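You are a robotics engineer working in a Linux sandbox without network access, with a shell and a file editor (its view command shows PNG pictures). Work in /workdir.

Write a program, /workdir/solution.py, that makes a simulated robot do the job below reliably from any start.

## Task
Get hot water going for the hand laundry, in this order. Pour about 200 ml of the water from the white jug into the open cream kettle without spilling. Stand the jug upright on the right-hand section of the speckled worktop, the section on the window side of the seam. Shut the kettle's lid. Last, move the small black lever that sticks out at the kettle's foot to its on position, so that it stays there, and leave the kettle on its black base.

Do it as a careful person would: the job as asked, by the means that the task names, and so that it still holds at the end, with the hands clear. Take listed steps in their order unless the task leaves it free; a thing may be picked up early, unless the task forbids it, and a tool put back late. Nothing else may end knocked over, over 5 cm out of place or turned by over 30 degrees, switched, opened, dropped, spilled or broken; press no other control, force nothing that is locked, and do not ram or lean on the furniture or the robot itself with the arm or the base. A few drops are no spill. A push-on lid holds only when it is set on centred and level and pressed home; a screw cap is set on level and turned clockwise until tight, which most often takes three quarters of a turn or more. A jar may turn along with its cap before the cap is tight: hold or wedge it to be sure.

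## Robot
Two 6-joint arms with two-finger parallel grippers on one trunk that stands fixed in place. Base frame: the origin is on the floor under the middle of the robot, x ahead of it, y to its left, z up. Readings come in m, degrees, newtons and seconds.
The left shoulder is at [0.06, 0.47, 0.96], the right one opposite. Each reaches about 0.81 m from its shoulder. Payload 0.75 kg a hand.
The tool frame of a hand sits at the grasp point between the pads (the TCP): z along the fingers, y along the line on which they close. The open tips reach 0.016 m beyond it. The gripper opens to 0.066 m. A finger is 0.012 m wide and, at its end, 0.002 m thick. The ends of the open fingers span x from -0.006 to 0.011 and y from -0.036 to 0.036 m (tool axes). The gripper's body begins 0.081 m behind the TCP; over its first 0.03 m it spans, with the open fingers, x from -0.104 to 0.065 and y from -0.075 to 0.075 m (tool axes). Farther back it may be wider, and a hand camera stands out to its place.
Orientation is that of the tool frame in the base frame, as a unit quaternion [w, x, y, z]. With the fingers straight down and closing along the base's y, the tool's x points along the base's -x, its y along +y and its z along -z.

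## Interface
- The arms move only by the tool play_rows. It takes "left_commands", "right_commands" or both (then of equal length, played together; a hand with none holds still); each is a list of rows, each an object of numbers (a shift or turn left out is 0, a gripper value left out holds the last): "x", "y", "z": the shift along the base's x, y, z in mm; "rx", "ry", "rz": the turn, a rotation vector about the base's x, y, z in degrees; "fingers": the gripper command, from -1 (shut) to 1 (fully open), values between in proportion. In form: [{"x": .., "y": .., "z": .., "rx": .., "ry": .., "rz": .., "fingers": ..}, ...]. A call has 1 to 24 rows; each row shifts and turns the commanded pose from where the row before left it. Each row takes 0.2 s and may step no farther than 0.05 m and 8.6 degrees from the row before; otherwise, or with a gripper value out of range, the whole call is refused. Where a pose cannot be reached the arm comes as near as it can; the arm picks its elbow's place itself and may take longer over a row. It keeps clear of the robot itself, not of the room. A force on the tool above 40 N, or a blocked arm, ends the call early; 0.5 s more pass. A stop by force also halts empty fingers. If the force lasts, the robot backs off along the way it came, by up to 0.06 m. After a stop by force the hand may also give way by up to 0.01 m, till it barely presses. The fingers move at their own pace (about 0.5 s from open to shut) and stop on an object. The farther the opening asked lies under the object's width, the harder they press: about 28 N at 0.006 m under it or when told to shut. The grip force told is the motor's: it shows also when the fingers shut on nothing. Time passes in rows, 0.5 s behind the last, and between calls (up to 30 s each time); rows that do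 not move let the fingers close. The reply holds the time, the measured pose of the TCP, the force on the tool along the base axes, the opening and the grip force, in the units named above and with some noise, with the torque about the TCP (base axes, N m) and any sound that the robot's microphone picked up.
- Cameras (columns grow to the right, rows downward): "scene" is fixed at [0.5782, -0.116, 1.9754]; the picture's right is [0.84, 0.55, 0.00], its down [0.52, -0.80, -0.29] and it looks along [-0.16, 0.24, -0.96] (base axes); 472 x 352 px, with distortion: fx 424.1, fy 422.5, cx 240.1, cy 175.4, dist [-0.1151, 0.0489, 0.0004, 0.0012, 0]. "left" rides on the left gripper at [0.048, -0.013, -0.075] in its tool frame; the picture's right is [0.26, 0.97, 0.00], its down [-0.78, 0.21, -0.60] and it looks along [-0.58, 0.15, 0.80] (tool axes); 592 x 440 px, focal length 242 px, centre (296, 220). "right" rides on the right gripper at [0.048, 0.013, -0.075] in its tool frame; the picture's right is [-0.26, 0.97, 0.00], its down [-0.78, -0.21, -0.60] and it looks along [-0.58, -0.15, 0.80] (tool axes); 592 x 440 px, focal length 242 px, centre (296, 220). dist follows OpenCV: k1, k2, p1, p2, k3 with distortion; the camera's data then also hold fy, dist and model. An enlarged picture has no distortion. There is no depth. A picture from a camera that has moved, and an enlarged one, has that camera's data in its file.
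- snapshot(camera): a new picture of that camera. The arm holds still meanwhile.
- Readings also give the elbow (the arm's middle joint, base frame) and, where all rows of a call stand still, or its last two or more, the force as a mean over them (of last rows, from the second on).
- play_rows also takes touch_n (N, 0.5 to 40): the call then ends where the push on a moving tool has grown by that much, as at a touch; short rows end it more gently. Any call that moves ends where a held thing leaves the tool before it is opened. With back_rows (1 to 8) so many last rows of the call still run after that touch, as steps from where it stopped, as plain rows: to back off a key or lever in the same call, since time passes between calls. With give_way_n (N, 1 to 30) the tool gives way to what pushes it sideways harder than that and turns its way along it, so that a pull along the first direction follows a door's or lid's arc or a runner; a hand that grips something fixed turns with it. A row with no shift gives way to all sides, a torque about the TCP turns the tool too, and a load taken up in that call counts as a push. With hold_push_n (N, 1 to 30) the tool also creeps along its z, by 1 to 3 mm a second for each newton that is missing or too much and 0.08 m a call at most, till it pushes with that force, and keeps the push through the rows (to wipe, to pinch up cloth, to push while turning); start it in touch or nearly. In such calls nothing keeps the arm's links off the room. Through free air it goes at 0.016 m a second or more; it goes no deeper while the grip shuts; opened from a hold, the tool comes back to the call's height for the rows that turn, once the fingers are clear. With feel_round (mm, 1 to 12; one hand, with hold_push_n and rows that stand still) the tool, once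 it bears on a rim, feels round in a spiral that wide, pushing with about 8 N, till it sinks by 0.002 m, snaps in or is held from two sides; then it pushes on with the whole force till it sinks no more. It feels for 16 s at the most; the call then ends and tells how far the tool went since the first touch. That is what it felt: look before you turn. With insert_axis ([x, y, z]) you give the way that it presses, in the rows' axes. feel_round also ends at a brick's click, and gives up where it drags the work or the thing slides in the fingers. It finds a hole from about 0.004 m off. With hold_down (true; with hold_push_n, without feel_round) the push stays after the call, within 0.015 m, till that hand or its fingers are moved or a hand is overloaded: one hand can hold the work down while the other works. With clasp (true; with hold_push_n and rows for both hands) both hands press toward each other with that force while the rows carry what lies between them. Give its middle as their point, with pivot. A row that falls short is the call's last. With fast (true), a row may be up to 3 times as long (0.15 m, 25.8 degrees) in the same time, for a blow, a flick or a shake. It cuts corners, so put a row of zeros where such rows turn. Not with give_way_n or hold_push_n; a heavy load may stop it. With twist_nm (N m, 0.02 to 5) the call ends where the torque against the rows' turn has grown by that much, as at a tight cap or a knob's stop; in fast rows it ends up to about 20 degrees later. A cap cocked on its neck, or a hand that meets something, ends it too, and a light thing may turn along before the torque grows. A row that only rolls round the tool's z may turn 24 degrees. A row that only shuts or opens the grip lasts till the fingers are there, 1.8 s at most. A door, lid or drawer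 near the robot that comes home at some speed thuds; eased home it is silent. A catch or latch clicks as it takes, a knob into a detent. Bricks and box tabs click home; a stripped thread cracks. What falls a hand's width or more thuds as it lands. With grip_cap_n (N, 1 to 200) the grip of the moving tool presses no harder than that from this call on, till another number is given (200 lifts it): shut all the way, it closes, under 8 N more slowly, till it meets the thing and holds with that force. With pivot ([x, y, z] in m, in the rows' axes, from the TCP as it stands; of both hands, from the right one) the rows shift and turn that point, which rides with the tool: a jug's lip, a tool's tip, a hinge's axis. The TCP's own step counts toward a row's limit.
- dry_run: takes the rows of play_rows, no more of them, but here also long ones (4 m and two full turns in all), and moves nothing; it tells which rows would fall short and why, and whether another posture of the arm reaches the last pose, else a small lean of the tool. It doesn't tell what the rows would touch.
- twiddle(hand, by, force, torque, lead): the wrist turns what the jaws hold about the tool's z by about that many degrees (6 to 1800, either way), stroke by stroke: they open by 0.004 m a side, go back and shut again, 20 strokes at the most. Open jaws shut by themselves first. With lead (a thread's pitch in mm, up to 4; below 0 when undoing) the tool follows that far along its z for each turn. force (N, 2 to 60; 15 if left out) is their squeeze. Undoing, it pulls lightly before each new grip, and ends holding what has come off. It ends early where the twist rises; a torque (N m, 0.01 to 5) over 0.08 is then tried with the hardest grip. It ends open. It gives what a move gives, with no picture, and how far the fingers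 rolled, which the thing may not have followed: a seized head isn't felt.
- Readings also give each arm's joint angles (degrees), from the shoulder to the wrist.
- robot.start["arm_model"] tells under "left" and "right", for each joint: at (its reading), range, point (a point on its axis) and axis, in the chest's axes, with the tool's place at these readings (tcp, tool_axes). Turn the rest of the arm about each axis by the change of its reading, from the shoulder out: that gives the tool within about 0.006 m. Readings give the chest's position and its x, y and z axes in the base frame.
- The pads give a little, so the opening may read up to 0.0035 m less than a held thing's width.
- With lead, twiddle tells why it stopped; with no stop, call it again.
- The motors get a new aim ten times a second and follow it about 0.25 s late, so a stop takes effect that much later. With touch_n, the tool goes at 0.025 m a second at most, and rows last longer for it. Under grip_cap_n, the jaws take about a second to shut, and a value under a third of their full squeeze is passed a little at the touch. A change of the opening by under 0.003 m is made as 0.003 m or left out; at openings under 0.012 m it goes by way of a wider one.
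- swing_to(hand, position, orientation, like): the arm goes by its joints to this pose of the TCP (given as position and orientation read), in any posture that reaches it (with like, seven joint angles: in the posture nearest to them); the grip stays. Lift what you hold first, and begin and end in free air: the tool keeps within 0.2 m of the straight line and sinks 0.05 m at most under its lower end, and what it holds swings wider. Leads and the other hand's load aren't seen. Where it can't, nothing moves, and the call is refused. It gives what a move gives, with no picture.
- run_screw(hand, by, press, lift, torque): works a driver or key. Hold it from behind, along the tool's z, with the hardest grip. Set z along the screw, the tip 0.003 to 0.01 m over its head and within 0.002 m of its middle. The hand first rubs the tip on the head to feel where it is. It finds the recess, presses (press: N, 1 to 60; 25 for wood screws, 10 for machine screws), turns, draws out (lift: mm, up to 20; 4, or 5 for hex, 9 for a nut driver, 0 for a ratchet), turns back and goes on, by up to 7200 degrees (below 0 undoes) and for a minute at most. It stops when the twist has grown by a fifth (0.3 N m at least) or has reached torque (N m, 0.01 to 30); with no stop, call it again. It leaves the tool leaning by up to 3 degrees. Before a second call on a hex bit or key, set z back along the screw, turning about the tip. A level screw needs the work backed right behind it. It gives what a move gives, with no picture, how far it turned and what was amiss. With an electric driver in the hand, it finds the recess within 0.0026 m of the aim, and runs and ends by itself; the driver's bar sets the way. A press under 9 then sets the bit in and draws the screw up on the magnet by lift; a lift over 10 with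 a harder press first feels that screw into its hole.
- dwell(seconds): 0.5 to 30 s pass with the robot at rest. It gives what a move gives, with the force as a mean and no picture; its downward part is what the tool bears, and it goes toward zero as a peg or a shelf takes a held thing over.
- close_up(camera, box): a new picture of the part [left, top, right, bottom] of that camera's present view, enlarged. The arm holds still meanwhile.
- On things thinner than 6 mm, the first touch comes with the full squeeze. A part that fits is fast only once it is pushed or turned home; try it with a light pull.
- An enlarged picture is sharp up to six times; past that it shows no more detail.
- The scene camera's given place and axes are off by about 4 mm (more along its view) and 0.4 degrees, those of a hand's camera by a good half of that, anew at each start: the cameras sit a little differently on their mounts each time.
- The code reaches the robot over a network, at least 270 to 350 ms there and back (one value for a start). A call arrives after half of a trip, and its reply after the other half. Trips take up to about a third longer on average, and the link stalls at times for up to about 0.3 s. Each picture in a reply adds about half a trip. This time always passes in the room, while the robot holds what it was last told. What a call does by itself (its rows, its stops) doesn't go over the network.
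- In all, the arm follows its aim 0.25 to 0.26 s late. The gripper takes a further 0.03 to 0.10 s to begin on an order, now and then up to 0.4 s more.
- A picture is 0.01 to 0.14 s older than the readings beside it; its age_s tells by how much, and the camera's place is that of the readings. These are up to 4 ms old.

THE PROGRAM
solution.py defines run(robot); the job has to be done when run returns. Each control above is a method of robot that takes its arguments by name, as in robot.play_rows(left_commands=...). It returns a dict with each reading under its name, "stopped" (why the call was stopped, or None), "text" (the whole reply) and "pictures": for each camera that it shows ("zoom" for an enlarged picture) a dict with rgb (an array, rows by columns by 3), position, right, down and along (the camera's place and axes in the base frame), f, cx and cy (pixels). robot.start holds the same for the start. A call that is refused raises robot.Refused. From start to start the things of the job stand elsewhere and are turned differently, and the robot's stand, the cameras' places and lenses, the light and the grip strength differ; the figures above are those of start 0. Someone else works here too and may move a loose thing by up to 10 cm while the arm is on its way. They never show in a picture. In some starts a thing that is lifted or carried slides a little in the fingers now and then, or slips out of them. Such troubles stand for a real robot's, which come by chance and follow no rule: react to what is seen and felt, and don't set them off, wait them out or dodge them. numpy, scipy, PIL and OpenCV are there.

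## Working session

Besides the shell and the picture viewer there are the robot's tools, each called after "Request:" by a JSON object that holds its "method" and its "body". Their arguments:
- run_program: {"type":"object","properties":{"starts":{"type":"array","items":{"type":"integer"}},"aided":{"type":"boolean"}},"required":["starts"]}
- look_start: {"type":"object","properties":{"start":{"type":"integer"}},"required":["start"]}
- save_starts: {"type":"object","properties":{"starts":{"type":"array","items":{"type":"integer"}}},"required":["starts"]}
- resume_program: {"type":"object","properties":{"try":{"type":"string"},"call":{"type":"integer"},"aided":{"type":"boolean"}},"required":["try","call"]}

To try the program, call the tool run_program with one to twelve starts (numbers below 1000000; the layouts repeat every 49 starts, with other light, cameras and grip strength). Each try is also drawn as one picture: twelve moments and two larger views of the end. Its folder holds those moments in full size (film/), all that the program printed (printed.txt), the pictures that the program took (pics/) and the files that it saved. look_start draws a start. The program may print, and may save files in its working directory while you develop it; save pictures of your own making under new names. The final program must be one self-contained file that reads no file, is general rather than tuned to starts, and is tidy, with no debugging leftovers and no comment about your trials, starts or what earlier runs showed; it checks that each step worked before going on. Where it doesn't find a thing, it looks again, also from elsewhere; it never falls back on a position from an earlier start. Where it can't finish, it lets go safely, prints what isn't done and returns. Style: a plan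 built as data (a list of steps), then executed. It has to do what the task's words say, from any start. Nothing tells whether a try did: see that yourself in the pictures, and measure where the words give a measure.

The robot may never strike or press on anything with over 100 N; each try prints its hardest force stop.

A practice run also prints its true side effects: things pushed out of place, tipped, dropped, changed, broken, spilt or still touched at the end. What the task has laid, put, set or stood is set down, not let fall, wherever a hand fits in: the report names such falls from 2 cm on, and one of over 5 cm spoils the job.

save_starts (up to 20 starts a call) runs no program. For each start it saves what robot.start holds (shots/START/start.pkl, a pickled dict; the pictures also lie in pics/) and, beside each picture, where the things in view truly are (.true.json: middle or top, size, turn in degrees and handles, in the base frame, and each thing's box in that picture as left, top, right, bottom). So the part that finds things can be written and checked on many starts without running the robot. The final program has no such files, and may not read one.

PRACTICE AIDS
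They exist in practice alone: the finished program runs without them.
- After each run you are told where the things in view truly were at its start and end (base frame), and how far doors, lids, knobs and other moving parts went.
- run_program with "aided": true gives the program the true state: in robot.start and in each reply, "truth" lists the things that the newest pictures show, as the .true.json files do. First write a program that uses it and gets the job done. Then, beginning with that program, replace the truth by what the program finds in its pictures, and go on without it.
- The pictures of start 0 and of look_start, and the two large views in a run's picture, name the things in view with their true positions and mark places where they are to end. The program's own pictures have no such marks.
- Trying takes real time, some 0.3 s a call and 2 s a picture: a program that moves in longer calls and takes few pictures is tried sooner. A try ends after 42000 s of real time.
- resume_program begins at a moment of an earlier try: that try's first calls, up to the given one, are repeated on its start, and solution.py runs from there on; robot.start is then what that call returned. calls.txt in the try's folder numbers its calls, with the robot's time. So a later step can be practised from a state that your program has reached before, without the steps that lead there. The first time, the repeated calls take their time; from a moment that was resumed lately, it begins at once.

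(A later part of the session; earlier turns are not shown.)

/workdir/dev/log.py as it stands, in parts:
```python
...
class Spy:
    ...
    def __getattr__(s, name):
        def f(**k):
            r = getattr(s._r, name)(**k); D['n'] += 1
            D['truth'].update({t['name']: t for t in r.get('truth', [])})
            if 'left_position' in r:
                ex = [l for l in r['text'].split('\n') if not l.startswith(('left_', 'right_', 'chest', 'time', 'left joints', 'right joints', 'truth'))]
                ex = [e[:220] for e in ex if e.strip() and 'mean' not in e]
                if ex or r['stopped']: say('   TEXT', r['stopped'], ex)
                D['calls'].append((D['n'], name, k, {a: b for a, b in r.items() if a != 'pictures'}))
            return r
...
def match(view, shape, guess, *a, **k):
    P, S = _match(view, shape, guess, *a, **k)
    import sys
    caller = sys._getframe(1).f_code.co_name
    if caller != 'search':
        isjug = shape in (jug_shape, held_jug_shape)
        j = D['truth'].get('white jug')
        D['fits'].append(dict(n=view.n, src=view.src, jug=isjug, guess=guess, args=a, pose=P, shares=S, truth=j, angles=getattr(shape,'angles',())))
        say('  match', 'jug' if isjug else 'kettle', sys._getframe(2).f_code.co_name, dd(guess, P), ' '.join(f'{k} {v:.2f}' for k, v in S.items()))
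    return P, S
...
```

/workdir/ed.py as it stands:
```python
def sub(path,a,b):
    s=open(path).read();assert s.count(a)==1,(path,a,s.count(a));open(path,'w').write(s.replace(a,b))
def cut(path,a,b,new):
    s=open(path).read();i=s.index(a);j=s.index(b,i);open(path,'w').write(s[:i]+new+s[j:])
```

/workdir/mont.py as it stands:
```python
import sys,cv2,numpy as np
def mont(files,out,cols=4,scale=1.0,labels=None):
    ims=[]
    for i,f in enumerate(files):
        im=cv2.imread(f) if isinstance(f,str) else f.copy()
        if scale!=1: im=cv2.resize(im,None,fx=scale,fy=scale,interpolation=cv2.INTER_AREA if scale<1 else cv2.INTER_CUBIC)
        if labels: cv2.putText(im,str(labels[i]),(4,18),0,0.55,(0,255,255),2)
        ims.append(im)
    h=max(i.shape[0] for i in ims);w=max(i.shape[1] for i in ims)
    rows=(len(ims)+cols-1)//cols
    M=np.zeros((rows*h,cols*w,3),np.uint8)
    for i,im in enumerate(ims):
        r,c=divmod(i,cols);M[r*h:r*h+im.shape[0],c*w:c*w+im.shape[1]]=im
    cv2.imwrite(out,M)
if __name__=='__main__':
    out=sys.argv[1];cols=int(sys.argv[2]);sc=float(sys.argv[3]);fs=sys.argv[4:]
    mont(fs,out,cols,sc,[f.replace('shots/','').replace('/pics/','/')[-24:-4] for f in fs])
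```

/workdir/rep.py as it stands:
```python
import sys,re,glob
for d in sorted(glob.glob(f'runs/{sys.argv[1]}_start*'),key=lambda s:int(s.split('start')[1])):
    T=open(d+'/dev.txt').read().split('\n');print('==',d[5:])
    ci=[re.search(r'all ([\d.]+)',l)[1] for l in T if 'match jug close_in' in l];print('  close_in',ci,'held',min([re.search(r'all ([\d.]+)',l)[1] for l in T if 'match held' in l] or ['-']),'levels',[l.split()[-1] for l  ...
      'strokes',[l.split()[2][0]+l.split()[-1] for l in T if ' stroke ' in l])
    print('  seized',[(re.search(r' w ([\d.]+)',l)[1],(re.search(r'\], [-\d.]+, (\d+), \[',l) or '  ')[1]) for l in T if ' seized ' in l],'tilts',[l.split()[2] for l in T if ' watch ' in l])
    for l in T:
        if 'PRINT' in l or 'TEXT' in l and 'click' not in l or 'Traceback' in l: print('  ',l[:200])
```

```bash
cd /workdir && cat src/f_job.py
```

```text
# ---------------------------------------------------------------- the job

WANTED_ML, SHORT_ML = 200.0, 22.0
DOUBTS = {"scene": SCENE_DOUBT, "left": HAND_DOUBT, "right": HAND_DOUBT}
HANDLE_GRASP = shift(HANDLE_TOP[0], 0, HANDLE_TOP[1] - 0.001) @ aim(254, 0, 90) @ shift(z=0.002)
HANDLE_HEADING, POUR_HEADING, OPENING, SAG = 105.0, -50.0, 0.05, 4.0
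LIP_TILTS = (0, 22, 40, 50, 60, 70, 82)
LIP_SHORT = (0.11, 0.085, 0.055, 0.035, 0.026, 0.023, 0.022)
LIP_ABOVE = (0.09, 0.08, 0.062, 0.04, 0.024, 0.016, 0.012)
HAND_BALLS = np.array([[x, side * y, z, radius] for side in (-1, 1) for x, y, z, radius in (
    (0, 0.025, 0, 0.018), (0, 0.04, -0.045, 0.035), (-0.055, 0.03, -0.125, 0.052), (0.02, 0.03, -0.12, 0.05),
    (0, 0, -0.2, 0.06))])


def back(pose, distance):
    return pose @ shift(z=-distance)


def rim_pinch(side, way, pitch):
    """The tool, in the jug's frame, with one finger inside the wall and one outside."""
    return (turn(z=side) @ shift(0.058, 0, JUG_HEIGHT - 0.016) @ turn(y=3.8) @ aim(way, pitch)
            @ shift(z=0.016 / np.sin(np.radians(pitch)) - 0.016))


def slide_path(start, place, angle):
    """A standing jug's poses as it is drawn to a place and, a little later, turned by angle."""
    return [shift(*min(1, t / 0.6) * (place - start[:2, 3])) @ start @ turn(z=angle * max(0, (t - 0.2) / 0.8))
            for t in np.linspace(0, 1, 16)]


class Job:
    def __init__(self, robot):
        self.robot = robot
        self.left, self.right = Arm(robot, "left"), Arm(robot, "right")
        self.arms = {"left": self.left, "right": self.right}
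        self.first_views = {camera: View(robot.start["pictures"][camera]) for camera in ("scene", "left", "right")}
        self.first_poses = {side: arm.pose for side, arm in self.arms.items()}
        self.kettle = self.jug = self.worktop = self.spot = None
        self.holder = self.hold = self.foot_level = None
        self.last_view, self.bearings = None, {}
        self.first_ml = self.now_ml = self.onset = None
        self.tilt_trim = 0.0

    # ------------------------------------------------------------ looking

    def view(self, camera, around=None, margin=0.0, screens=()):
        """A new picture; with around, enlarged to hold these points."""
        screens = list(screens) + (self.arms[camera].fingers() if camera in self.arms else [])
        if around is not None:
            points = np.vstack([around + d for d in margin * np.vstack([np.eye(3), -np.eye(3)])])
            if camera in self.arms:
                points = apply(self.first_poses[camera] @ inv(self.arms[camera].pose), points)
            first = self.first_views[camera]
            pixels = np.clip(first.project(points), 0, first.size)
            low, high = pixels.min(0), pixels.max(0)
            half = first.size / 2 * np.clip(((high - low) / first.size).max(), 1 / 6, 1)
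            middle = np.clip((low + high) / 2, half, first.size - half)
            if half[0] < 0.45 * first.size[0]:
                box = [int(v) for v in np.r_[middle - half, middle + half]]
                return View(self.robot.close_up(camera=camera, box=box)["pictures"]["zoom"], screens)
        return View(self.robot.snapshot(camera=camera)["pictures"][camera], screens)

    def sight(self, camera, shape, bulk, guess, least, turns=(0,)):
        """The pose of a thing near a guess, as that camera sees it, or None."""
        self.last_view = self.view(camera, apply(guess, bulk), 0.025)
        pose, shares = match(self.last_view, shape, guess, DOUBTS[camera], turns)
        return pose if shares["all"] > least else None

    def lookouts(self):
        """The cameras in turn, each brought to where it overlooks the worktop."""
        yield "scene"
        for side, y, azimuth in (("right", -0.25, 45), ("left", 0.25, -30), ("right", -0.2, 20), ("left", 0.4, -20)):
            arm = self.arms[side]
            self.travel(arm, shift(0.32, y, 1.13) @ aim(azimuth, 68), FULL_OPENING)
            yield side
            self.travel(arm, arm.rest)

    def search(self, name, rough_shape, yaws, grain, shape, bulk, turns, least, region):
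        """Finds a thing that stands anywhere on the worktop."""
        for camera in self.lookouts():
            view = self.view(camera, region if camera == "scene" else None)
            doubt = DOUBTS[camera]._replace(reach=0.02, depths=(0.0,))
            fits = [match(view, shape, place, doubt, turns) for place in scan(view, rough_shape, yaws, grain)]
            for guess, _ in sorted(fits, key=lambda result: -result[1]["all"])[:2]:
                pose = self.sight(camera, shape, bulk, guess, least, turns)
                if pose is not None and lean(pose) < 12 and abs(pose[2, 3] - WORKTOP) < 0.05:
                    return levelled(shift(z=WORKTOP - pose[2, 3]) @ pose if camera != "scene"
                                    else stood(view, pose, WORKTOP))
        raise Trouble(f"the {name} is not seen standing on the worktop")

    # ------------------------------------------------------------ moving

    def gap(self, pose, jug=None):
        """How far a hand at this pose keeps from the worktop, the kettle, what stands behind it, and a jug."""
        balls, radii = apply(pose, HAND_BALLS[:, :3]), HAND_BALLS[:, 3]
        gaps = [balls[:, 2] - WORKTOP - 0.01]
        posts = [(jug, 0, 0.065, JUG_HEIGHT), (jug, 0.085, 0.015, 0.137)] if jug is not None else []
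        if self.kettle is not None:
            posts += [(self.kettle, 0, 0.075, KETTLE_HEIGHT), (self.kettle, 0.115, 0.025, KETTLE_HEIGHT),
                      (self.kettle, 0.055, 0.055, 0.33)]
            behind = balls[:, 0] - self.kettle[0, 3]
            gaps += [0.13 - behind, np.maximum(0.05 - behind, WORKTOP + 0.59 - balls[:, 2])]
        for thing, x, radius, height in posts:
            out = norm(balls[:, :2] - apply(thing, [x, 0, 0])[:2], axis=1) - radius
            up = balls[:, 2] - WORKTOP - height
            gaps.append(np.hypot(np.maximum(out, 0), np.maximum(up, 0)) + np.minimum(np.maximum(out, up), 0))
        return float(np.min(np.array(gaps) - radii))

    def travel(self, arm, goal, opening=None):
        """Takes an empty hand to a pose by a way that keeps off the things."""
        start = arm.command
        if norm(difference(start, goal) / ([0.002] * 3 + [1] * 3)) < 1 and opening is None:
            return
        wanted = min(0.035, self.gap(start, self.jug), self.gap(goal, self.jug)) - 0.003
        ways = []
        for rise, home in product((0, 0.04, 0.09, 0.15), ([], [arm.tucked(start), arm.tucked(goal)])):
            first, last = (shift(z=rise * 0.7) @ back(pose, rise * 0.7) for pose in (start, goal))
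            stops = [first] + home + [last]
            path = between(start, first, 3 * bool(rise))
            path += [pose for a, b in zip(stops, stops[1:]) for pose in arm.by_joints(a, b)]
            path += between(last, goal, 3 * bool(rise))
            if not rise or min(arm.ease(first), arm.ease(last)) > -0.1:
                ways.append((min(wanted, *(self.gap(pose, self.jug) for pose in path)), -len(path), path))
        gap, _, path = max(ways, key=lambda way: way[:2])
        if gap < min(wanted, 0.01):
            raise Trouble(f"the {arm.side} arm finds no free way")
        arm.move(path, step=0.04, angle=8, opening=opening)

    def park(self, *arms):
        for arm in arms:
            self.travel(arm, arm.rest)

    def close_in(self, arm, grasp, stand_offs):
        """Brings the fingers to a grasp on the jug, looking again on the way. Gives the jug as the hand saw it."""
        self.travel(arm, back(self.jug @ grasp, stand_offs[0]), OPENING)
        seen = self.jug
        for number, distance in enumerate(stand_offs):
            if number:
                arm.move([arm.shove(back(seen @ grasp, distance))], step=0.02)
            again = self.sight(arm.side, jug_shape, JUG_BULK, seen, 0.65)
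            if again is None or norm(difference(seen, again)[:2]) > (0.025 if number else 0.05):
                arm.move([back(arm.command, 0.05)])
                raise Trouble("the jug is not where it was")
            seen = again
        arm.settle(back(seen @ grasp, stand_offs[-1]), 2, 0.003)
        arm.move([arm.shove(back(seen @ grasp, 0.012))], step=0.012)
        arm.settle(seen @ grasp)
        return seen

    def seize(self, arm, seen, thinnest, thickest):
        arm.grip(0)
        self.holder, self.hold = arm, inv(levelled(seen)) @ arm.pose
        self.foot_level = seen[2, 3]
        if not thinnest < arm.opening < thickest:
            self.let_go()
            raise Trouble("the fingers did not close on the jug as they should")

    def set_down(self, place):
        """Lowers the held jug until the worktop bears it, lets go and draws the hand back."""
        arm = self.holder
        goal = shift(z=self.foot_level - place[2, 3]) @ place @ self.hold
        arm.move([arm.shove(shift(z=0.018) @ goal)], step=0.012, angle=4)
        heights = [arm.pose[2, 3]]
        while len(heights) < 16 and heights[-1] > goal[2, 3] - 0.012:
            if arm.follow([shift(z=-0.005) @ arm.command], step=0.003)["short"]:
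                break
            heights.append(arm.pose[2, 3])
            if len(heights) > 3 and heights[-4] - heights[-1] < 0.005 and heights[-1] < goal[2, 3] + 0.012:
                break
        if heights[-1] > goal[2, 3] + 0.025:
            raise Trouble("the jug does not come down on the worktop")
        self.let_go()
        self.jug = shift(z=WORKTOP - place[2, 3]) @ place

    def let_go(self):
        arm, self.holder = self.holder, None
        stand = arm.pose
        arm.move([shift(z=stand[2, 3] - arm.command[2, 3]) @ arm.command], step=0.008)
        arm.grip(OPENING)
        arm.move([shift(z=0.008) @ back(arm.command, 0.018)], step=0.008)
        arm.move([arm.shove(back(stand, 0.04))], step=0.012)
        arm.move([back(arm.command, 0.04)], step=0.02)

    # ------------------------------------------------------------ steps

    def find_kettle(self):
        self.park(self.left, self.right)
        self.kettle = self.search("kettle", kettle_shape(), range(0, 360, 30), 0.005, kettle_shape(), KETTLE_BULK,
                                  range(-30, 31, 10), 0.42, None)

    def find_jug(self):
        self.park(self.left, self.right)
        region = apply(shift(*self.kettle[:3, 3]), block((-0.27, 0.12), (-0.52, -0.05), (0, JUG_HEIGHT)))
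        self.jug = self.search("jug", round_jug_shape, [0], 0.0025, jug_shape, JUG_BULK, range(0, 360, 15), 0.66, region)
        self.park(self.left, self.right)

    def choose_spot(self):
        """A clear place for the jug, well inside the right-hand section and near both arms."""
        for camera in self.lookouts():
            self.worktop = Worktop(self.view(camera), [apply(self.kettle, KETTLE_BULK), apply(self.jug, JUG_BULK)])
            if self.worktop.found:
                break
        else:
            raise Trouble("the worktop's seam is not seen")
        self.park(self.left, self.right)
        best = np.array([max(self.worktop.front + 0.14, 0.43), self.worktop.seam - 0.225])
        places = [best + d for d in product(np.arange(0, 0.07, 0.02), np.arange(-0.08, 0.05, 0.02))]
        place = min(places, key=lambda p: norm(p - best) + 3 * self.worktop.clutter(p, 0.105))
        self.spot = shift(*place, WORKTOP) @ turn(z=HANDLE_HEADING)

    def ready(self):
        """Whether the left hand can take the jug by its handle as it stands."""
        grasp = self.jug @ HANDLE_GRASP
        poses = [grasp, back(grasp, 0.08), shift(z=0.05) @ grasp]
        return (abs(wrap(heading(self.jug[:3, 0]) - HANDLE_HEADING)) < 35
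                and min(self.left.ease(pose) for pose in poses) > 0.3
                and min(self.gap(pose) for pose in poses) > 0.015
                and self.top_view(self.left) is not None)

    def best_stroke(self):
        """The arm, the pinch on the rim and the turn that bring the jug nearest to the spot."""
        needed = wrap(HANDLE_HEADING - heading(self.jug[:3, 0]))
        place, strokes = self.spot[:2, 3], []
        arrived = shift(*place - self.jug[:2, 3]) @ self.jug
        sides = [sign * side for sign in (-1, 1) for side in range(42, 133, 10)]
        for arm, side, way, pitch in product(self.arms.values(), sides, (-90, 90), (35, 45, 55, 65)):
            pinch = rim_pinch(side, way, pitch)
            poses = self.jug @ pinch, back(self.jug @ pinch, 0.09)
            ease = min(map(arm.ease, poses))
            if ease < 0 or min(map(self.gap, poses)) < 0.015:
                continue
            for angle in np.r_[np.linspace(needed, 0, 13), np.linspace(needed - np.sign(needed) * 360, 0, 19)[:-3]]:
                least = min(ease, arm.ease(arrived @ turn(z=angle) @ pinch))
                if least >= 0:
                    left_over = abs(wrap(needed - angle))
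                    cost = (left_over + 40 * (left_over > 20) + 0.1 * abs(angle) + 0.4 * abs(pitch - 55)
                            + 40 * (1 - least) ** 2)
                    strokes.append((cost, arm, pinch, angle))
        for _, arm, pinch, angle in sorted(strokes, key=lambda stroke: stroke[0]):
            path = [pose @ pinch for pose in slide_path(self.jug, place, angle)]
            if all(arm.ease(pose) >= 0 and self.gap(pose) > 0.015 for pose in path + [back(path[-1], 0.09)]):
                return arm, pinch, angle
        raise Trouble("no hand reaches the jug's rim")

    def present_jug(self):
        """Moves and turns the jug by its rim until its handle points toward the left hand."""
        for _ in range(5):
            if self.ready() if self.short_of_water() else not self.jug_is_needed():
                return
            arm, pinch, angle = self.best_stroke()
            seen = self.close_in(arm, pinch, (0.09,))
            self.seize(arm, seen, 0.001, 0.02)
            start = levelled(seen)
            path = slide_path(start, self.spot[:2, 3] + start[:2, 3] - self.jug[:2, 3], angle)
            lifted = [shift(z=0.014) @ pose @ self.hold for pose in path]
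            arm.move([lifted[0]], step=0.008)
            arm.settle(lifted[0], 2, 0.004)
            lag = shift(z=arm.command[2, 3] - arm.pose[2, 3])
            arm.move([lag @ pose for pose in lifted], step=0.015, angle=5)
            self.set_down(path[-1])
            self.find_jug()
        raise Trouble("the jug's handle does not come round")

    def top_view(self, arm):
        """A pose from which a hand's camera looks down on the far wall inside the jug, or None."""
        mouth = apply(self.jug, [0, 0, JUG_HEIGHT])
        toward = heading(mouth - arm.shoulder)
        offset = shift(0.044, -0.017 * np.sign(arm.shoulder[1]), -0.141)
        poses = [shift(*mouth) @ aim(toward + d, 73) @ offset for d in (0, 20, -20)]
        return next((pose for pose in poses if arm.ease(pose) > 0 and self.gap(pose, self.jug) > 0.02), None)

    def read_level(self):
        levels = []
        for arm in (self.left, self.right):
            pose = self.top_view(arm)
            if pose is None:
                continue
            self.travel(arm, pose, FULL_OPENING)
            seen = self.sight(arm.side, jug_shape, JUG_BULK, self.jug, 0.55)
            level = None if seen is None else water_level(self.last_view, seen)
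            levels += [] if level is None else [level]
            self.park(arm)
        if levels:
            self.now_ml = volume(np.mean(levels))
        elif self.first_ml is None:
            raise Trouble("the water in the jug is not seen")
        if self.first_ml is None:
            self.first_ml = self.now_ml

    def take_jug(self):
        """Hooks one finger under the top of the handle and pinches it, so that the jug hangs from the hand."""
        arm = self.left
        seen = self.close_in(arm, HANDLE_GRASP, (0.08, 0.04))
        self.seize(arm, seen, 0.004, 0.012)
        self.hold = about(*HANDLE_TOP, SAG) @ self.hold
        arm.move([shift(z=0.07) @ levelled(seen) @ self.hold], step=0.01)
        self.check_grip()

    def check_grip(self):
        if self.holder.opening < 0.004:
            self.let_go()
            raise Trouble("the jug has left the fingers")

    def pouring_pose(self, tilt):
        """The jug with its lip at the kettle's mouth, the nearer and lower the more it is tilted."""
        short = np.interp(tilt + max(0, 60 - self.onset), LIP_TILTS, LIP_SHORT)
        above = np.interp(tilt, LIP_TILTS, LIP_ABOVE)
        return (shift(*self.kettle[:3, 3]) @ turn(z=POUR_HEADING) @ shift(-short, 0, KETTLE_HEIGHT + above)
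                @ turn(z=180) @ turn(y=-tilt) @ shift(*np.negative(JUG_LIP)))

    def way_round(self):
        """The upright jug's poses on its way round the front of the kettle."""
        return [shift(*self.kettle[:3, 3]) @ shift(*place) @ turn(z=azimuth) for place, azimuth in (
            ((-0.18, -0.2, 0.1), 110), ((-0.19, -0.04, 0.16), 112), ((-0.18, 0.07, 0.165), 120))]

    def carry(self, poses, **options):
        self.left.move([pose @ self.hold for pose in poses], **options)
        self.check_grip()

    def take_bearings(self):
        """Notes where the cameras that watch the pour see the kettle; the held jug is judged against that."""
        self.bearings = {}
        for camera in ("right", "scene"):
            seen = self.sight(camera, kettle_shape(), KETTLE_BULK, self.kettle, 0.4)
            if seen is not None:
                self.bearings[camera] = seen @ inv(self.kettle)

    def watch_jug(self):
        """Sees how the jug hangs beside the kettle and corrects the hold by it. Gives its tilt."""
        for camera, offset in self.bearings.items():
            hand = offset @ self.left.pose
            guess = hand @ inv(self.hold)
            screens = [apply(hand, piece) for piece in GRIPPER] + [apply(offset @ self.kettle, KETTLE_BODY)]
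            jug, shares = match_held(self.view(camera, apply(guess, JUG_BULK), 0.025, screens), guess)
            if shares["all"] > 0.55:
                self.hold = inv(jug) @ hand
                return lean(inv(offset) @ jug)
        raise Trouble("the jug is not seen beside the kettle")

    def tip(self, goal, pace):
        """Tilts the jug to goal, by pace degrees a row."""
        arm = self.left
        tilt = lean(arm.pose @ inv(self.hold))
        path = [self.pouring_pose(t) @ self.hold for t in np.linspace(tilt, goal, 5)[1:]]
        arm.move([arm.shove(pose) for pose in path], step=0.003 * pace + 0.004, angle=pace)
        self.check_grip()

    def pour(self):
        """Tilts the jug in one go until only the water that is to stay lies below its lip."""
        self.onset = tilt_that_leaves(self.now_ml)
        brink = min(self.onset - 6, 56)
        last = tilt_that_leaves(max(self.first_ml - WANTED_ML, 0)) + self.tilt_trim
        self.carry(self.way_round() + [self.pouring_pose(0)], step=0.018, angle=4)
        x, y = self.kettle[:2, 3]
        self.travel(self.right, shift(x - 0.26, y - 0.19, 1.05) @ aim(60, 38), FULL_OPENING)
        self.take_bearings()
        for goal in (0.45 * brink, 0.75 * brink, brink):
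            self.tip(goal, 3)
            self.watch_jug()
        self.take_bearings()
        self.watch_jug()
        for _ in range(3):
            self.tip(last, 0.35)
            if self.watch_jug() > last - 0.6:
                break
        self.robot.dwell(seconds=3)
        self.now_ml = min(self.now_ml, kept_at(self.watch_jug()))
        self.tip(45, 3)
        self.tip(25, 4)
        self.watch_jug()
        self.tip(0, 4)
        self.park(self.right)

    def bring_back(self):
        y = (self.left.pose @ inv(self.hold))[1, 3]
        self.carry([pose for pose in self.way_round()[::-1] if pose[1, 3] < y] + [shift(z=0.06) @ self.spot],
                   step=0.02, angle=5)
        self.set_down(self.spot)

    def stand_jug(self):
        self.bring_back()
        self.find_jug()
        if not self.worktop.bears(self.jug[:2, 3], 0.07):
            raise Trouble("the jug does not stand well inside the right-hand section")

    def check_amount(self):
        self.read_level()
        if self.short_of_water():
            self.tilt_trim = min(self.tilt_trim + tilt_that_leaves(max(self.first_ml - WANTED_ML, 0))
                                 - tilt_that_leaves(self.now_ml), 6)
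            raise Trouble(f"only {self.first_ml - self.now_ml:.0f} ml are poured")

    def sight_kettle(self, pose, *shapes):
        """The fits of these shapes of the kettle to what the left hand sees from a pose."""
        self.travel(self.left, pose, FULL_OPENING)
        self.last_view = view = self.view("left", apply(self.kettle, KETTLE_BULK), 0.025)
        fits = [match(view, shape, self.kettle, HAND_DOUBT) for shape in shapes]
        if max(shares["all"] for _, shares in fits) < 0.45:
            raise Trouble("the kettle is not where it was")
        return fits

    def sight_lid(self):
        """The kettle as the left hand sees it, and whether its lid is down."""
        lookout = shift(*self.kettle[:3, 3]) @ shift(-0.19, -0.05, 0.31) @ aim(12, 56)
        (shut, shares), (opened, _) = self.sight_kettle(lookout, kettle_shape(0), kettle_shape())
        return (shut, True) if shares.get("lid", 0) > 0.6 else (opened, False)

    def press(self, goal, clicks):
        """Presses straight down with the left fingertips, harder and harder, until there is a new click."""
        arm = self.left
        while arm.clicks == clicks and arm.pose[2, 3] - arm.command[2, 3] < 0.06 and arm.pose[2, 3] > goal[2, 3] - 0.02:
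            drift = np.clip(goal[:2, 3] - arm.pose[:2, 3], -0.003, 0.003)
            if arm.follow([shift(*0.6 * drift, -0.005) @ arm.command], step=0.003)["short"]:
                break
        arm.move([shift(z=0.07) @ arm.pose], step=0.02)
        return arm.clicks > clicks

    def shut_lid(self):
        arm, clicks = self.left, self.left.clicks
        seen, was_down = self.sight_lid()
        near = np.sign(apply(inv(seen), arm.shoulder)[1])

        def fingertip(angle, off, aside=0.029):
            point = apply(seen @ about(*LID_HINGE, angle), [-0.02, near * aside, 0.225 + off])
            return back(shift(*point) @ aim(12, 52), 0.016)

        if not was_down:
            arm.move([fingertip(LID_OPEN, 0.04, 0.13), fingertip(LID_OPEN, 0.035)], step=0.02, opening=0)
            arm.settle(fingertip(LID_OPEN, 0.03), 2, 0.004)
            arm.move([fingertip(angle, 0.002) for angle in np.linspace(LID_OPEN, 12, 11)], step=0.008)
        else:
            arm.move([fingertip(0, 0.04)], step=0.015, opening=0)
        above = fingertip(0, 0)
        above[2, 3] = arm.pose[2, 3]
        arm.settle(above, 1, 0.005)
        clicked = self.press(fingertip(0, 0), clicks)
        if not self.sight_lid()[1]:
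            raise Trouble("the lid is still open")
        if not was_down and not clicked:
            raise Trouble("the lid's catch was not heard")

    def switch_on(self):
        arm = self.left
        paddle = turn(z=LEVER_SIDE) @ shift(0.115, 0, 0.04)
        toward = heading(-(self.kettle @ paddle)[:3, 0]) - 15

        def fingertip(kettle, height):
            return back(shift(*(kettle @ paddle)[:3, 3]) @ shift(z=height) @ aim(toward, 45), 0.016)

        lookout = back(fingertip(self.kettle, 0.04), 0.08)
        (seen, _), = self.sight_kettle(lookout, kettle_shape(0))
        if not lamp_is_lit(self.last_view, seen):
            arm.move([arm.shove(back(fingertip(seen, 0.03), 0.02))], step=0.015, opening=0)
            arm.settle(fingertip(seen, 0.022))
            self.press(shift(z=-0.01) @ fingertip(seen, 0), arm.clicks)
            (seen, _), = self.sight_kettle(lookout, kettle_shape(0, LEVER_ON))
            if not lamp_is_lit(self.last_view, seen):
                raise Trouble("the lever's lamp is dark")

    def withdraw(self):
        self.park(self.left, self.right)

    # ------------------------------------------------------------ when a step is needed, and after trouble

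    def short_of_water(self):
        return self.first_ml is None or self.first_ml - self.now_ml < min(WANTED_ML, self.first_ml - 15) - SHORT_ML

    def jug_is_needed(self):
        return self.short_of_water() or not self.worktop.bears(self.jug[:2, 3], 0.07)

    def recover(self):
        """Stands a held jug down and takes the hands away."""
        if self.holder is not None:
            jug = self.holder.pose @ inv(self.hold)
            if lean(jug) > 45:
                self.tip(35, 3)
            self.park(*(arm for arm in self.arms.values() if arm is not self.holder))
            if jug[2, 3] > WORKTOP + 0.07:
                self.bring_back()
            else:
                self.set_down(levelled(jug))
        self.withdraw()
```

```bash
cd /workdir && python - <<'E'
from ed import sub
sub('dev/log.py',"args=a, pose=P","args=[tuple(x) for x in a], pose=P")
E
python rep.py 019; for s in 12 18; do echo ==$s; grep -E 'TEXT|PRINT|let go|seized|match jug close_in|stroke|found|watch' runs/019_start$s/dev.txt | head -40; done
```

```text
== 019_start8
  close_in ['0.88', '0.87', '0.93', '1.00'] held 0.67 levels ['252', '248', '75', 'None', '59', 'None', '60'] strokes ['r148', 'r11']
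  seized [('0.0056', '1'), ('0.008', '0'), ('0.0038', '5')] tilts ['26.5', '41.5', '55.9', '55.9', '76.6', '76.3', '25.0']
   99    TEXT stopped in row 2 (left hand): the force on the tool passed its limit at 40 N (the readings are from after the stop); the commanded pose is now the measured one ['stops so far: 1, the hardes
   100    TEXT None ['stops so far: 1, the hardest at 40 N']
   101    TEXT None ['stops so far: 1, the hardest at 40 N']
   102    TEXT None ['stops so far: 1, the hardest at 40 N']
   103    TEXT None ['stops so far: 1, the hardest at 40 N']
   104    TEXT None ['stops so far: 1, the hardest at 40 N']
   106    TEXT None ['stops so far: 1, the hardest at 40 N']
   107    TEXT None ['stops so far: 1, the hardest at 40 N']
   110    TEXT None ['stops so far: 1, the hardest at 40 N']
   112    TEXT None ['stops so far: 1, the hardest at 40 N']
   112 PRINT Could not check the amount poured: only 175 ml are poured
   115    TEXT None ['stops so far: 1, the hardest at 40 N']
   117    TEXT None ['stops so far: 1, the hardest at 40 N']
   118    TEXT None ['stops so far: 1, the hardest at 40 N']
   119    TEXT None ['stops so far: 1, the hardest at 40 N']
   120    TEXT None ['stops so far: 1, the hardest at 40 N']
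   121    TEXT None ['stops so far: 1, the hardest at 40 N']
   122    TEXT None ['stops so far: 1, the hardest at 40 N']
   123    TEXT None ['stops so far: 1, the hardest at 40 N']
   125    TEXT None ['stops so far: 1, the hardest at 40 N']
   126    TEXT None ['stops so far: 1, the hardest at 40 N']
   127    TEXT None ['stops so far: 1, the hardest at 40 N']
   128    TEXT None ['stops so far: 1, the hardest at 40 N']
   129    TEXT None ['stops so far: 1, the hardest at 40 N']
   130    TEXT None ['stops so far: 1, the hardest at 40 N']
   131    TEXT None ['stops so far: 1, the hardest at 40 N']
   132    TEXT None ['stops so far: 1, the hardest at 40 N']
   133    TEXT None ['stops so far: 1, the hardest at 40 N']
   134    TEXT None ['stops so far: 1, the hardest at 40 N']
   135    TEXT None ['stops so far: 1, the hardest at 40 N']
   136    TEXT None ['stops so far: 1, the hardest at 40 N']
   137    TEXT None ['stops so far: 1, the hardest at 40 N']
   138    TEXT None ['stops so far: 1, the hardest at 40 N']
   139    TEXT None ['stops so far: 1, the hardest at 40 N']
   140    TEXT None ['stops so far: 1, the hardest at 40 N']
   141    TEXT None ['stops so far: 1, the hardest at 40 N']
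   142    TEXT None ['stops so far: 1, the hardest at 40 N']
   144    TEXT None ['stops so far: 1, the hardest at 40 N']
   147    TEXT None ['stops so far: 1, the hardest at 40 N']
   149    TEXT None ['stops so far: 1, the hardest at 40 N']
   150    TEXT None ['stops so far: 1, the hardest at 40 N']
   152    TEXT None ['stops so far: 1, the hardest at 40 N']
   154    TEXT None ['stops so far: 1, the hardest at 40 N']
   156    TEXT None ['stops so far: 1, the hardest at 40 N']
   157    TEXT None ['stops so far: 1, the hardest at 40 N']
   159    TEXT None ['stops so far: 1, the hardest at 40 N']
   161    TEXT None ['stops so far: 1, the hardest at 40 N']
   163    TEXT None ['stops so far: 1, the hardest at 40 N']
   164    TEXT None ['stops so far: 1, the hardest at 40 N']
   165    TEXT None ['stops so far: 1, the hardest at 40 N']
   166    TEXT None ['stops so far: 1, the hardest at 40 N']
   167    TEXT None ['stops so far: 1, the hardest at 40 N']
   168    TEXT None ['stops so far: 1, the hardest at 40 N']
   169    TEXT None ['stops so far: 1, the hardest at 40 N']
   171    TEXT None ['stops so far: 1, the hardest at 40 N']
   172    TEXT None ['stops so far: 1, the hardest at 40 N']
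   174    TEXT None ['stops so far: 1, the hardest at 40 N']
   176    TEXT None ['stops so far: 1, the hardest at 40 N']
   177    TEXT None ['stops so far: 1, the hardest at 40 N']
   178    TEXT None ['stops so far: 1, the hardest at 40 N']
   179    TEXT None ['stops so far: 1, the hardest at 40 N']
   180    TEXT None ['stops so far: 1, the hardest at 40 N']
   181    TEXT None ['stops so far: 1, the hardest at 40 N']
   183    TEXT None ['stops so far: 1, the hardest at 40 N']
   184    TEXT None ['stops so far: 1, the hardest at 40 N']
   186    TEXT None ['stops so far: 1, the hardest at 40 N']
   187    TEXT None ['stops so far: 1, the hardest at 40 N']
   187 PRINT Done: 190 ml poured, jug stood down, lid shut, kettle on.
== 019_start9
  close_in ['0.91', '0.94', '0.95', '0.92', '0.93'] held 0.74 levels ['250', '248', '252', '250', '51', '66'] strokes ['r97']
  seized [('0.0048', '1'), ('0.0078', '1')] tilts ['26.5', '40.9', '55.5', '55.2', '76.7', '76.6', '24.8']
   61 PRINT Could not take the jug by its handle: the fingers did not close on the jug as they should
   162 PRINT Done: 191 ml poured, jug stood down, lid shut, kettle on.
== 019_start10
  close_in ['0.91', '0.94', '0.95'] held 0.67 levels ['296', '294', '96', '96'] strokes ['r96']
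  seized [('0.0034', '4'), ('0.0085', '0')] tilts ['26.4', '41.4', '55.4', '55.1', '72.9', '72.8', '24.8']
   139 PRINT Done: 199 ml poured, jug stood down, lid shut, kettle on.
== 019_start11
  close_in ['0.95', '0.93', '0.95'] held 0.77 levels ['252', '260', '53', '72'] strokes ['l-24']
  seized [('0.0059', '1'), ('0.0082', '0')] tilts ['25.5', '41.8', '54.8', '54.6', '75.4', '77.0', '76.9', '25.2']
   131 PRINT Done: 194 ml poured, jug stood down, lid shut, kettle on.
== 019_start12
  close_in ['0.94', '0.90', '0.89', '0.85', '0.86', '0.85', '0.87'] held - levels ['292', '286', '292', '286', '290', '286', '292', '288', '290', '286', '290', '290'] strokes ['r45']
  seized [('0.0044', '1')] tilts []
   47 PRINT Could not take the jug by its handle: the jug is not where it was
   62 PRINT Could not take the jug by its handle: the jug is not where it was
   77 PRINT Could not take the jug by its handle: the jug is not where it was
   92 PRINT Could not take the jug by its handle: the jug is not where it was
   107 PRINT Could not take the jug by its handle: the jug is not where it was
   122 PRINT Could not take the jug by its handle: the jug is not where it was
   124 PRINT Not done: take the jug by its handle; pour about 200 ml into the kettle; stand the jug on the right-hand section; check the amount poured; floor2; shut the lid; switch the kettle on; take th
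== 019_start13
  close_in ['0.89', '0.93', '0.97'] held 0.73 levels ['286', '282', '81', '75'] strokes ['r119']
  seized [('0.0056', '0'), ('0.0086', '0')] tilts ['27.0', '41.6', '55.0', '54.8', '73.3', '74.1', '74.0', '25.3']
   139 PRINT Done: 206 ml poured, jug stood down, lid shut, kettle on.
== 019_start14
  close_in ['0.99', '0.94', '0.96'] held 0.71 levels ['294', '292', '92', '94'] strokes ['l-44']
  seized [('0.006', '1'), ('0.0084', '1')] tilts ['25.8', '42.1', '54.4', '54.3', '73.0', '73.1', '24.5']
   132 PRINT Done: 200 ml poured, jug stood down, lid shut, kettle on.
== 019_start16
  close_in ['0.78', '0.94', '0.94'] held 0.77 levels ['254', '254', '55', '60'] strokes ['r116']
  seized [('0.0046', '2'), ('0.0077', '1')] tilts ['25.0', '41.8', '55.1', '54.9', '76.3', '76.4', '24.4']
   129 PRINT Done: 196 ml poured, jug stood down, lid shut, kettle on.
== 019_start17
  close_in ['0.98', '0.89', '0.95'] held 0.70 levels ['292', '290', '83', '85'] strokes ['r-111']
  seized [('0.0059', '0'), ('0.008', '0')] tilts ['26.5', '40.6', '55.6', '55.5', '72.3', '73.0', '73.9', '73.7', '26.0']
   121 PRINT Could not shut the lid: the lid is still open
   141    TEXT stopped in row 2 (left hand): the force on the tool passed its limit at 46 N (the readings are from after the stop); the commanded pose is now the measured one ['stops so far: 1, the harde
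   142    TEXT None ['stops so far: 1, the hardest at 46 N']
   143    TEXT None ['stops so far: 1, the hardest at 46 N']
   145    TEXT None ['stops so far: 1, the hardest at 46 N']
   147    TEXT None ['stops so far: 1, the hardest at 46 N']
   148    TEXT None ['stops so far: 1, the hardest at 46 N']
   149    TEXT None ['stops so far: 1, the hardest at 46 N']
   150    TEXT None ['stops so far: 1, the hardest at 46 N']
   151    TEXT None ['stops so far: 1, the hardest at 46 N']
   152    TEXT None ['stops so far: 1, the hardest at 46 N']
   153    TEXT None ['stops so far: 1, the hardest at 46 N']
   155    TEXT None ['stops so far: 1, the hardest at 46 N']
   156    TEXT None ['stops so far: 1, the hardest at 46 N']
   158    TEXT None ['stops so far: 1, the hardest at 46 N']
   158 PRINT Done: 207 ml poured, jug stood down, lid shut, kettle on.
== 019_start18
  close_in ['0.97', '0.62', '0.56', '0.60', '0.54', '0.56', '0.55'] held - levels ['260', '258', '260', '262', '258', '258', '260', '260', '260', '258', '260', '260'] strokes ['r37']
  seized [('0.005', '1')] tilts []
   48 PRINT Could not take the jug by its handle: the jug is not where it was
   63 PRINT Could not take the jug by its handle: the jug is not where it was
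   78 PRINT Could not take the jug by its handle: the jug is not where it was
   93 PRINT Could not take the jug by its handle: the jug is not where it was
   108 PRINT Could not take the jug by its handle: the jug is not where it was
   123 PRINT Could not take the jug by its handle: the jug is not where it was
   125 PRINT Not done: take the jug by its handle; pour about 200 ml into the kettle; stand the jug on the right-hand section; check the amount poured; floor2; shut the lid; switch the kettle on; take th
== 019_start19
  close_in ['0.97', '0.93', '0.98'] held 0.68 levels ['262', '260', '70', '73'] strokes ['r-111']
  seized [('0.0051', '0'), ('0.0082', '0')] tilts ['25.9', '41.7', '55.5', '55.3', '77.4', '74.8', '25.8']
   137 PRINT Done: 189 ml poured, jug stood down, lid shut, kettle on.
== 019_start20
  close_in ['0.79', '0.92', '0.94'] held 0.72 levels ['254', '254', '49', '60'] strokes ['r-65']
  seized [('0.0079', '1'), ('0.0103', '0')] tilts ['29.5', '40.0', '55.1', '54.6', '77.1', '77.2', '24.9']
   103    TEXT stopped in row 2 (left hand): the force on the tool passed its limit at 40 N (the readings are from after the stop); the commanded pose is now the measured one ['stops so far: 1, the harde
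   104    TEXT None ['stops so far: 1, the hardest at 40 N']
   105    TEXT None ['stops so far: 1, the hardest at 40 N']
   106    TEXT None ['stops so far: 1, the hardest at 40 N']
   107    TEXT None ['stops so far: 1, the hardest at 40 N']
   108    TEXT None ['stops so far: 1, the hardest at 40 N']
   110    TEXT None ['stops so far: 1, the hardest at 40 N']
   111    TEXT None ['stops so far: 1, the hardest at 40 N']
   114    TEXT None ['stops so far: 1, the hardest at 40 N']
   116    TEXT None ['stops so far: 1, the hardest at 40 N']
   117    TEXT None ['stops so far: 1, the hardest at 40 N']
   119    TEXT None ['stops so far: 1, the hardest at 40 N']
   121    TEXT None ['stops so far: 1, the hardest at 40 N']
   123    TEXT None ['stops so far: 1, the hardest at 40 N']
   124    TEXT None ['stops so far: 1, the hardest at 40 N']
   125    TEXT None ['stops so far: 1, the hardest at 40 N']
   126    TEXT None ['stops so far: 1, the hardest at 40 N']
   127    TEXT None ['stops so far: 1, the hardest at 40 N']
   128    TEXT None ['stops so far: 1, the hardest at 40 N']
   129    TEXT None ['stops so far: 1, the hardest at 40 N']
   130    TEXT None ['stops so far: 1, the hardest at 40 N']
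   131    TEXT None ['stops so far: 1, the hardest at 40 N']
   132    TEXT None ['stops so far: 1, the hardest at 40 N']
   133    TEXT None ['stops so far: 1, the hardest at 40 N']
   135    TEXT None ['stops so far: 1, the hardest at 40 N']
   136    TEXT None ['stops so far: 1, the hardest at 40 N']
   138    TEXT None ['stops so far: 1, the hardest at 40 N']
   140    TEXT None ['stops so far: 1, the hardest at 40 N']
   141    TEXT None ['stops so far: 1, the hardest at 40 N']
   142    TEXT None ['stops so far: 1, the hardest at 40 N']
   143    TEXT None ['stops so far: 1, the hardest at 40 N']
   144    TEXT None ['stops so far: 1, the hardest at 40 N']
   145    TEXT None ['stops so far: 1, the hardest at 40 N']
   147    TEXT None ['stops so far: 1, the hardest at 40 N']
   148    TEXT None ['stops so far: 1, the hardest at 40 N']
   150    TEXT None ['stops so far: 1, the hardest at 40 N']
   151    TEXT None ['stops so far: 1, the hardest at 40 N']
   151 PRINT Done: 199 ml poured, jug stood down, lid shut, kettle on.
==12
4 found kettle [0.564 0.217 0.77 ] -90 true False
6 found jug [ 0.506 -0.068  0.77 ] 60 true [ -4.9 -10.1  -0.5   0.    0.   -0.8]
7 stroke right side 110 pitch 55 angle 45
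9   match jug close_in [ 8.3 14.6  7.9  2.2  0.4 -0.3] all 0.94 body 0.95 rim 0.93
15 seized r p [458. -46. 905.] lag [-3.  -3.3 -4.6 -0.1  0.8 -0.1] F [-12. -10.   1.] w 0.0044 ([0.519, -0.037, 0.843], 63.0, 1, [0.77, 0.917])
33 let go ([0.435, -0.035, 0.843], 111.0, 0, [0.77, 0.915])
36 found jug [ 0.437 -0.065  0.77 ] 111 true [ -5.2 -10.6  -0.5   0.    0.   -0.4]
46   match jug close_in [ 12.9  52.8 -15.    4.7   2.6   5.9] all 0.90 body 0.97 handle 0.73
47 PRINT Could not take the jug by its handle: the jug is not where it was
51 found jug [ 0.437 -0.065  0.77 ] 111 true [ -5.2 -10.6  -0.5   0.    0.    0. ]
61   match jug close_in [ 11.5  53.3 -15.9   4.8   3.1   5.8] all 0.89 body 0.95 handle 0.73
62 PRINT Could not take the jug by its handle: the jug is not where it was
66 found jug [ 0.437 -0.065  0.77 ] 111 true [ -5.1 -10.6  -0.5   0.    0.    0.1]
76   match jug close_in [ 12.3  52.5 -14.6   4.5   0.8   6. ] all 0.85 body 0.87 handle 0.78
77 PRINT Could not take the jug by its handle: the jug is not where it was
81 found jug [ 0.437 -0.065  0.77 ] 111 true [ -5.2 -10.5  -0.5   0.    0.   -0. ]
91   match jug close_in [ 11.2  52.8 -15.6   4.6   2.9   5.9] all 0.86 body 0.92 handle 0.72
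92 PRINT Could not take the jug by its handle: the jug is not where it was
96 found jug [ 0.437 -0.065  0.77 ] 111 true [ -5.1 -10.6  -0.5   0.    0.    0. ]
106   match jug close_in [ 11.4  52.5 -16.1   4.7   3.1   5.7] all 0.85 body 0.92 handle 0.66
107 PRINT Could not take the jug by its handle: the jug is not where it was
111 found jug [ 0.437 -0.065  0.77 ] 111 true [ -5.2 -10.6  -0.5   0.    0.    0. ]
121   match jug close_in [ 11.5  52.9 -15.5   4.7   3.    5.8] all 0.87 body 0.91 handle 0.76
122 PRINT Could not take the jug by its handle: the jug is not where it was
124 PRINT Not done: take the jug by its handle; pour about 200 ml into the kettle; stand the jug on the right-hand section; check the amount poured; floor2; shut the lid; switch the kettle on; take the hands away
==18
4 found kettle [0.567 0.238 0.77 ] -90 true False
6 found jug [ 0.516 -0.035  0.77 ] 68 true [-1.4  9.6 -0.5  0.   0.   0.7]
7 stroke right side -110 pitch 55 angle 37
9   match jug close_in [ 6.4 -9.3  1.6 -1.2 -2.5  0.5] all 0.97 body 1.00 rim 0.96
15 seized r p [561. -79. 900.] lag [-3.4 -2.  -6.5 -0.5  0.3  0.4] F [-10.  -7.   3.] w 0.005 ([0.528, -0.029, 0.843], 67.0, 1, [0.77, 0.917])
34 let go ([0.434, -0.036, 0.843], 93.0, 0, [0.77, 0.915])
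37 found jug [ 0.434 -0.047  0.77 ] 94 true [-1.4  9.6 -0.5  0.   0.   0.7]
47   match jug close_in [-27.7 -11.8  -0.8   1.2   0.4   0.9] all 0.62 body 0.77 handle 0.50
48 PRINT Could not take the jug by its handle: the jug is not where it was
52 found jug [ 0.434 -0.047  0.77 ] 94 true [-1.4  9.6 -0.5  0.   0.   0.6]
62   match jug close_in [-21.8 -16.5   0.7   0.9   0.4   1.7] all 0.56 body 0.68 handle 0.45
63 PRINT Could not take the jug by its handle: the jug is not where it was
67 found jug [ 0.434 -0.047  0.77 ] 94 true [-1.4  9.6 -0.5  0.   0.   0.6]
77   match jug close_in [-19.1 -19.6   1.6   0.6   0.6   0.1] all 0.60 body 0.68 handle 0.49
78 PRINT Could not take the jug by its handle: the jug is not where it was
82 found jug [ 0.434 -0.047  0.77 ] 94 true [-1.4  9.6 -0.5  0.   0.   0.7]
92   match jug close_in [-13.5 -18.7   3.   -0.9  -0.5   3.3] all 0.54 body 0.58 handle 0.50
93 PRINT Could not take the jug by its handle: the jug is not where it was
97 found jug [ 0.434 -0.047  0.77 ] 94 true [-1.4  9.6 -0.5  0.   0.   0.7]
107   match jug close_in [-16.5 -22.6   2.3  -0.2   0.1  -1.6] all 0.56 body 0.64 handle 0.46
108 PRINT Could not take the jug by its handle: the jug is not where it was
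112 found jug [ 0.434 -0.047  0.77 ] 94 true [-1.4  9.6 -0.5  0.   0.   0.6]
122   match jug close_in [-14.4 -23.1   2.8  -0.   -0.   -1.5] all 0.55 body 0.59 handle 0.48
123 PRINT Could not take the jug by its handle: the jug is not where it was
125 PRINT Not done: take the jug by its handle; pour about 200 ml into the kettle; stand the jug on the right-hand section; check the amount poured; floor2; shut the lid; switch the kettle on; take the hands away
```

```bash
cd /workdir && python - <<'E'
from ed import sub
sub('dev/log.py',"if e.strip() and 'mean' not in e]","if e.strip() and 'mean' not in e and not e.startswith('stops so far')]")
sub('rep.py',"if 'PRINT' in l or 'TEXT' in l and 'click' not in l or 'Traceback' in l","if 'PRINT' in l or 'TEXT' in l and 'click' not in l and \"None ['stops so far\" not in l or 'Traceback' in l")
E
ls runs/019_start12/pics | head -40; ls runs/019_start18/pics | head -40; sed -n 1,200p runs/019_start12/dev.txt | grep -E '^(3[6-9]|4[0-8]) '; cat base.py show.py
```

```text
000_left.json
000_left.png
000_right.json
000_right.png
000_scene.json
000_scene.png
003_scene.json
003_scene.png
004_zoom.json
004_zoom.png
006_zoom.json
006_zoom.png
007_zoom.json
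007_zoom.png
009_scene.json
009_scene.png
011_zoom.json
011_zoom.png
019_scene.json
019_scene.png
040_scene.json
040_scene.png
043_zoom.json
043_zoom.png
044_zoom.json
044_zoom.png
047_zoom.json
047_zoom.png
051_zoom.json
051_zoom.png
054_zoom.json
054_zoom.png
058_zoom.json
058_zoom.png
064_zoom.json
064_zoom.png
065_zoom.json
065_zoom.png
068_zoom.json
068_zoom.png
000_left.json
000_left.png
000_right.json
000_right.png
000_scene.json
000_scene.png
003_scene.json
003_scene.png
004_zoom.json
004_zoom.png
006_zoom.json
006_zoom.png
007_zoom.json
007_zoom.png
008_scene.json
008_scene.png
010_zoom.json
010_zoom.png
018_scene.json
018_scene.png
041_scene.json
041_scene.png
043_zoom.json
043_zoom.png
044_zoom.json
044_zoom.png
048_zoom.json
048_zoom.png
052_zoom.json
052_zoom.png
055_zoom.json
055_zoom.png
059_zoom.json
059_zoom.png
065_zoom.json
065_zoom.png
066_zoom.json
066_zoom.png
069_zoom.json
069_zoom.png
36   match jug search [ 0.4  0.2 -0.6 -0.1 -0.1  1. ] all 0.89 body 0.77 handle 0.85 rim 0.98
36 found jug [ 0.437 -0.065  0.77 ] 111 true [ -5.2 -10.6  -0.5   0.    0.   -0.4]
37       . ['travel', 'read_level'] 21 l p [ 373.   -0. 1036.] lag [-2.6  6.  -0.8  0.3  0.9 -0.1] F [-12.  19.  -7.] w 0.066
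38   match jug read_level [-11.4   5.6   0.4  -0.7   2.5  -4. ] all 0.88 body 0.73 handle 0.86 rim 1.00
38   level 41.8 292
39       . ['travel', 'park'] 21 l p [ 307.  468. 1161.] lag [ 7.3 -1.7  1.1 -0.7  0.5 -0.5] F [11. -1.  8.] w 0.066
40       . ['travel', 'read_level'] 16 r p [ 365. -118. 1031.] lag [-2.7 -3.8 -6.3 -0.3  0.3 -0.4] F [-10. -12.  -5.] w 0.066
41   match jug read_level [-2.3 18.1  3.   2.   1.4  0.2] all 0.81 body 0.64 handle 0.79 rim 0.97
41   level 41.0 286
42       . ['travel', 'park'] 16 r p [ 308. -466. 1156.] lag [ 8.   3.9 -3.6 -0.2  0.3  0.2] F [11.  0.  9.] w 0.066
44       . ['travel', 'close_in'] 24 l p [ 202.  160. 1086.] lag [-131.4  163.1  187.   -11.6   59.3   21.5] F [-2. 13. -5.] w 0.0499
45       . ['travel', 'close_in'] 13 l p [333.   4. 901.] lag [-0.6  6.6  2.   1.2  1.4 -0. ] F [-2. 15.  7.] w 0.0499
46   match jug close_in [ 12.9  52.8 -15.    4.7   2.6   5.9] all 0.90 body 0.97 handle 0.73
47       . ['close_in', 'take_jug'] 2 l p [286.  -3. 898.] lag [ 1.8  3.6 -0.2  1.   1.3 -0.8] F [ 1. -2.  4.] w 0.0499
47 PRINT Could not take the jug by its handle: the jug is not where it was
48       . ['travel', 'park'] 24 l p [ 186.  262. 1158.] lag [-114.5 -208.3   -1.5   -0.4    1.3  -58.9] F [  6. -10.  11.] w 0.0499
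import glob,pickle,time,geo
from mont import mont
exec(''.join(open(p).read() for p in sorted(glob.glob('src/*.py'))))
np.set_printoptions(suppress=True,linewidth=200)
def draw(view,shape,pose,gain=1.4,sp=0.003):
    im=cv2.convertScaleAbs(view.rgb[...,::-1],alpha=gain)
    pts,n,k,parts=outline(view,shape,pose,sp)
    for u,kk in zip(view.project(apply(pose,pts)),k): cv2.circle(im,tuple((u*4).round().astype(int)),4,[(0,0,255),(255,0,0),(0,255,0),(255,0,255)][kk],-1,shift=2)
    return im
def jug_true(j): return shift(j['centre'][0],j['centre'][1],.77)@turn(z=j['yaw'])@shift(-.0205)
def kettle_true(t):
    w=t['wash cupboard worktop']['top'];return shift(w[0]+.011,w[1]+.289,.77)@turn(z=-90)
def dd(A,B): return (difference(A,B)*[1e3,1e3,1e3,1,1,1]).round(1)
def sc(s): return ' '.join(f'{k} {v:.2f}' for k,v in s.items())
from base import *
import sys
def load(run): return pickle.load(open(f'runs/{run}/log.pkl','rb'))
def pic(f,raw=False):
    v=View(*f['src']);shape=(held_jug_shape if f.get('held') else jug_shape) if f['jug'] else kettle_shape(*f.get('angles',()))
    im=cv2.convertScaleAbs(v.rgb[...,::-1],alpha=1.4) if raw else draw(v,shape,f['pose'])
    return cv2.resize(im,(592,440))
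if __name__=='__main__':
    ims=[];lab=[]
    for a in sys.argv[1:]:
        run,ns=a.split(':');F=load(run)['fits']
        for n in ns.split(','):
            raw=n.endswith('r');k=n.endswith('k');f=[f for f in F if f['n']==int(n.strip('rk')) and (not k or not f['jug'])][-1];ims.append(pic(f,raw));lab.append(run[4:]+' '+n)
    mont(ims,'v/a.png',3 if len(ims)>4 else 2,0.85,lab)
```

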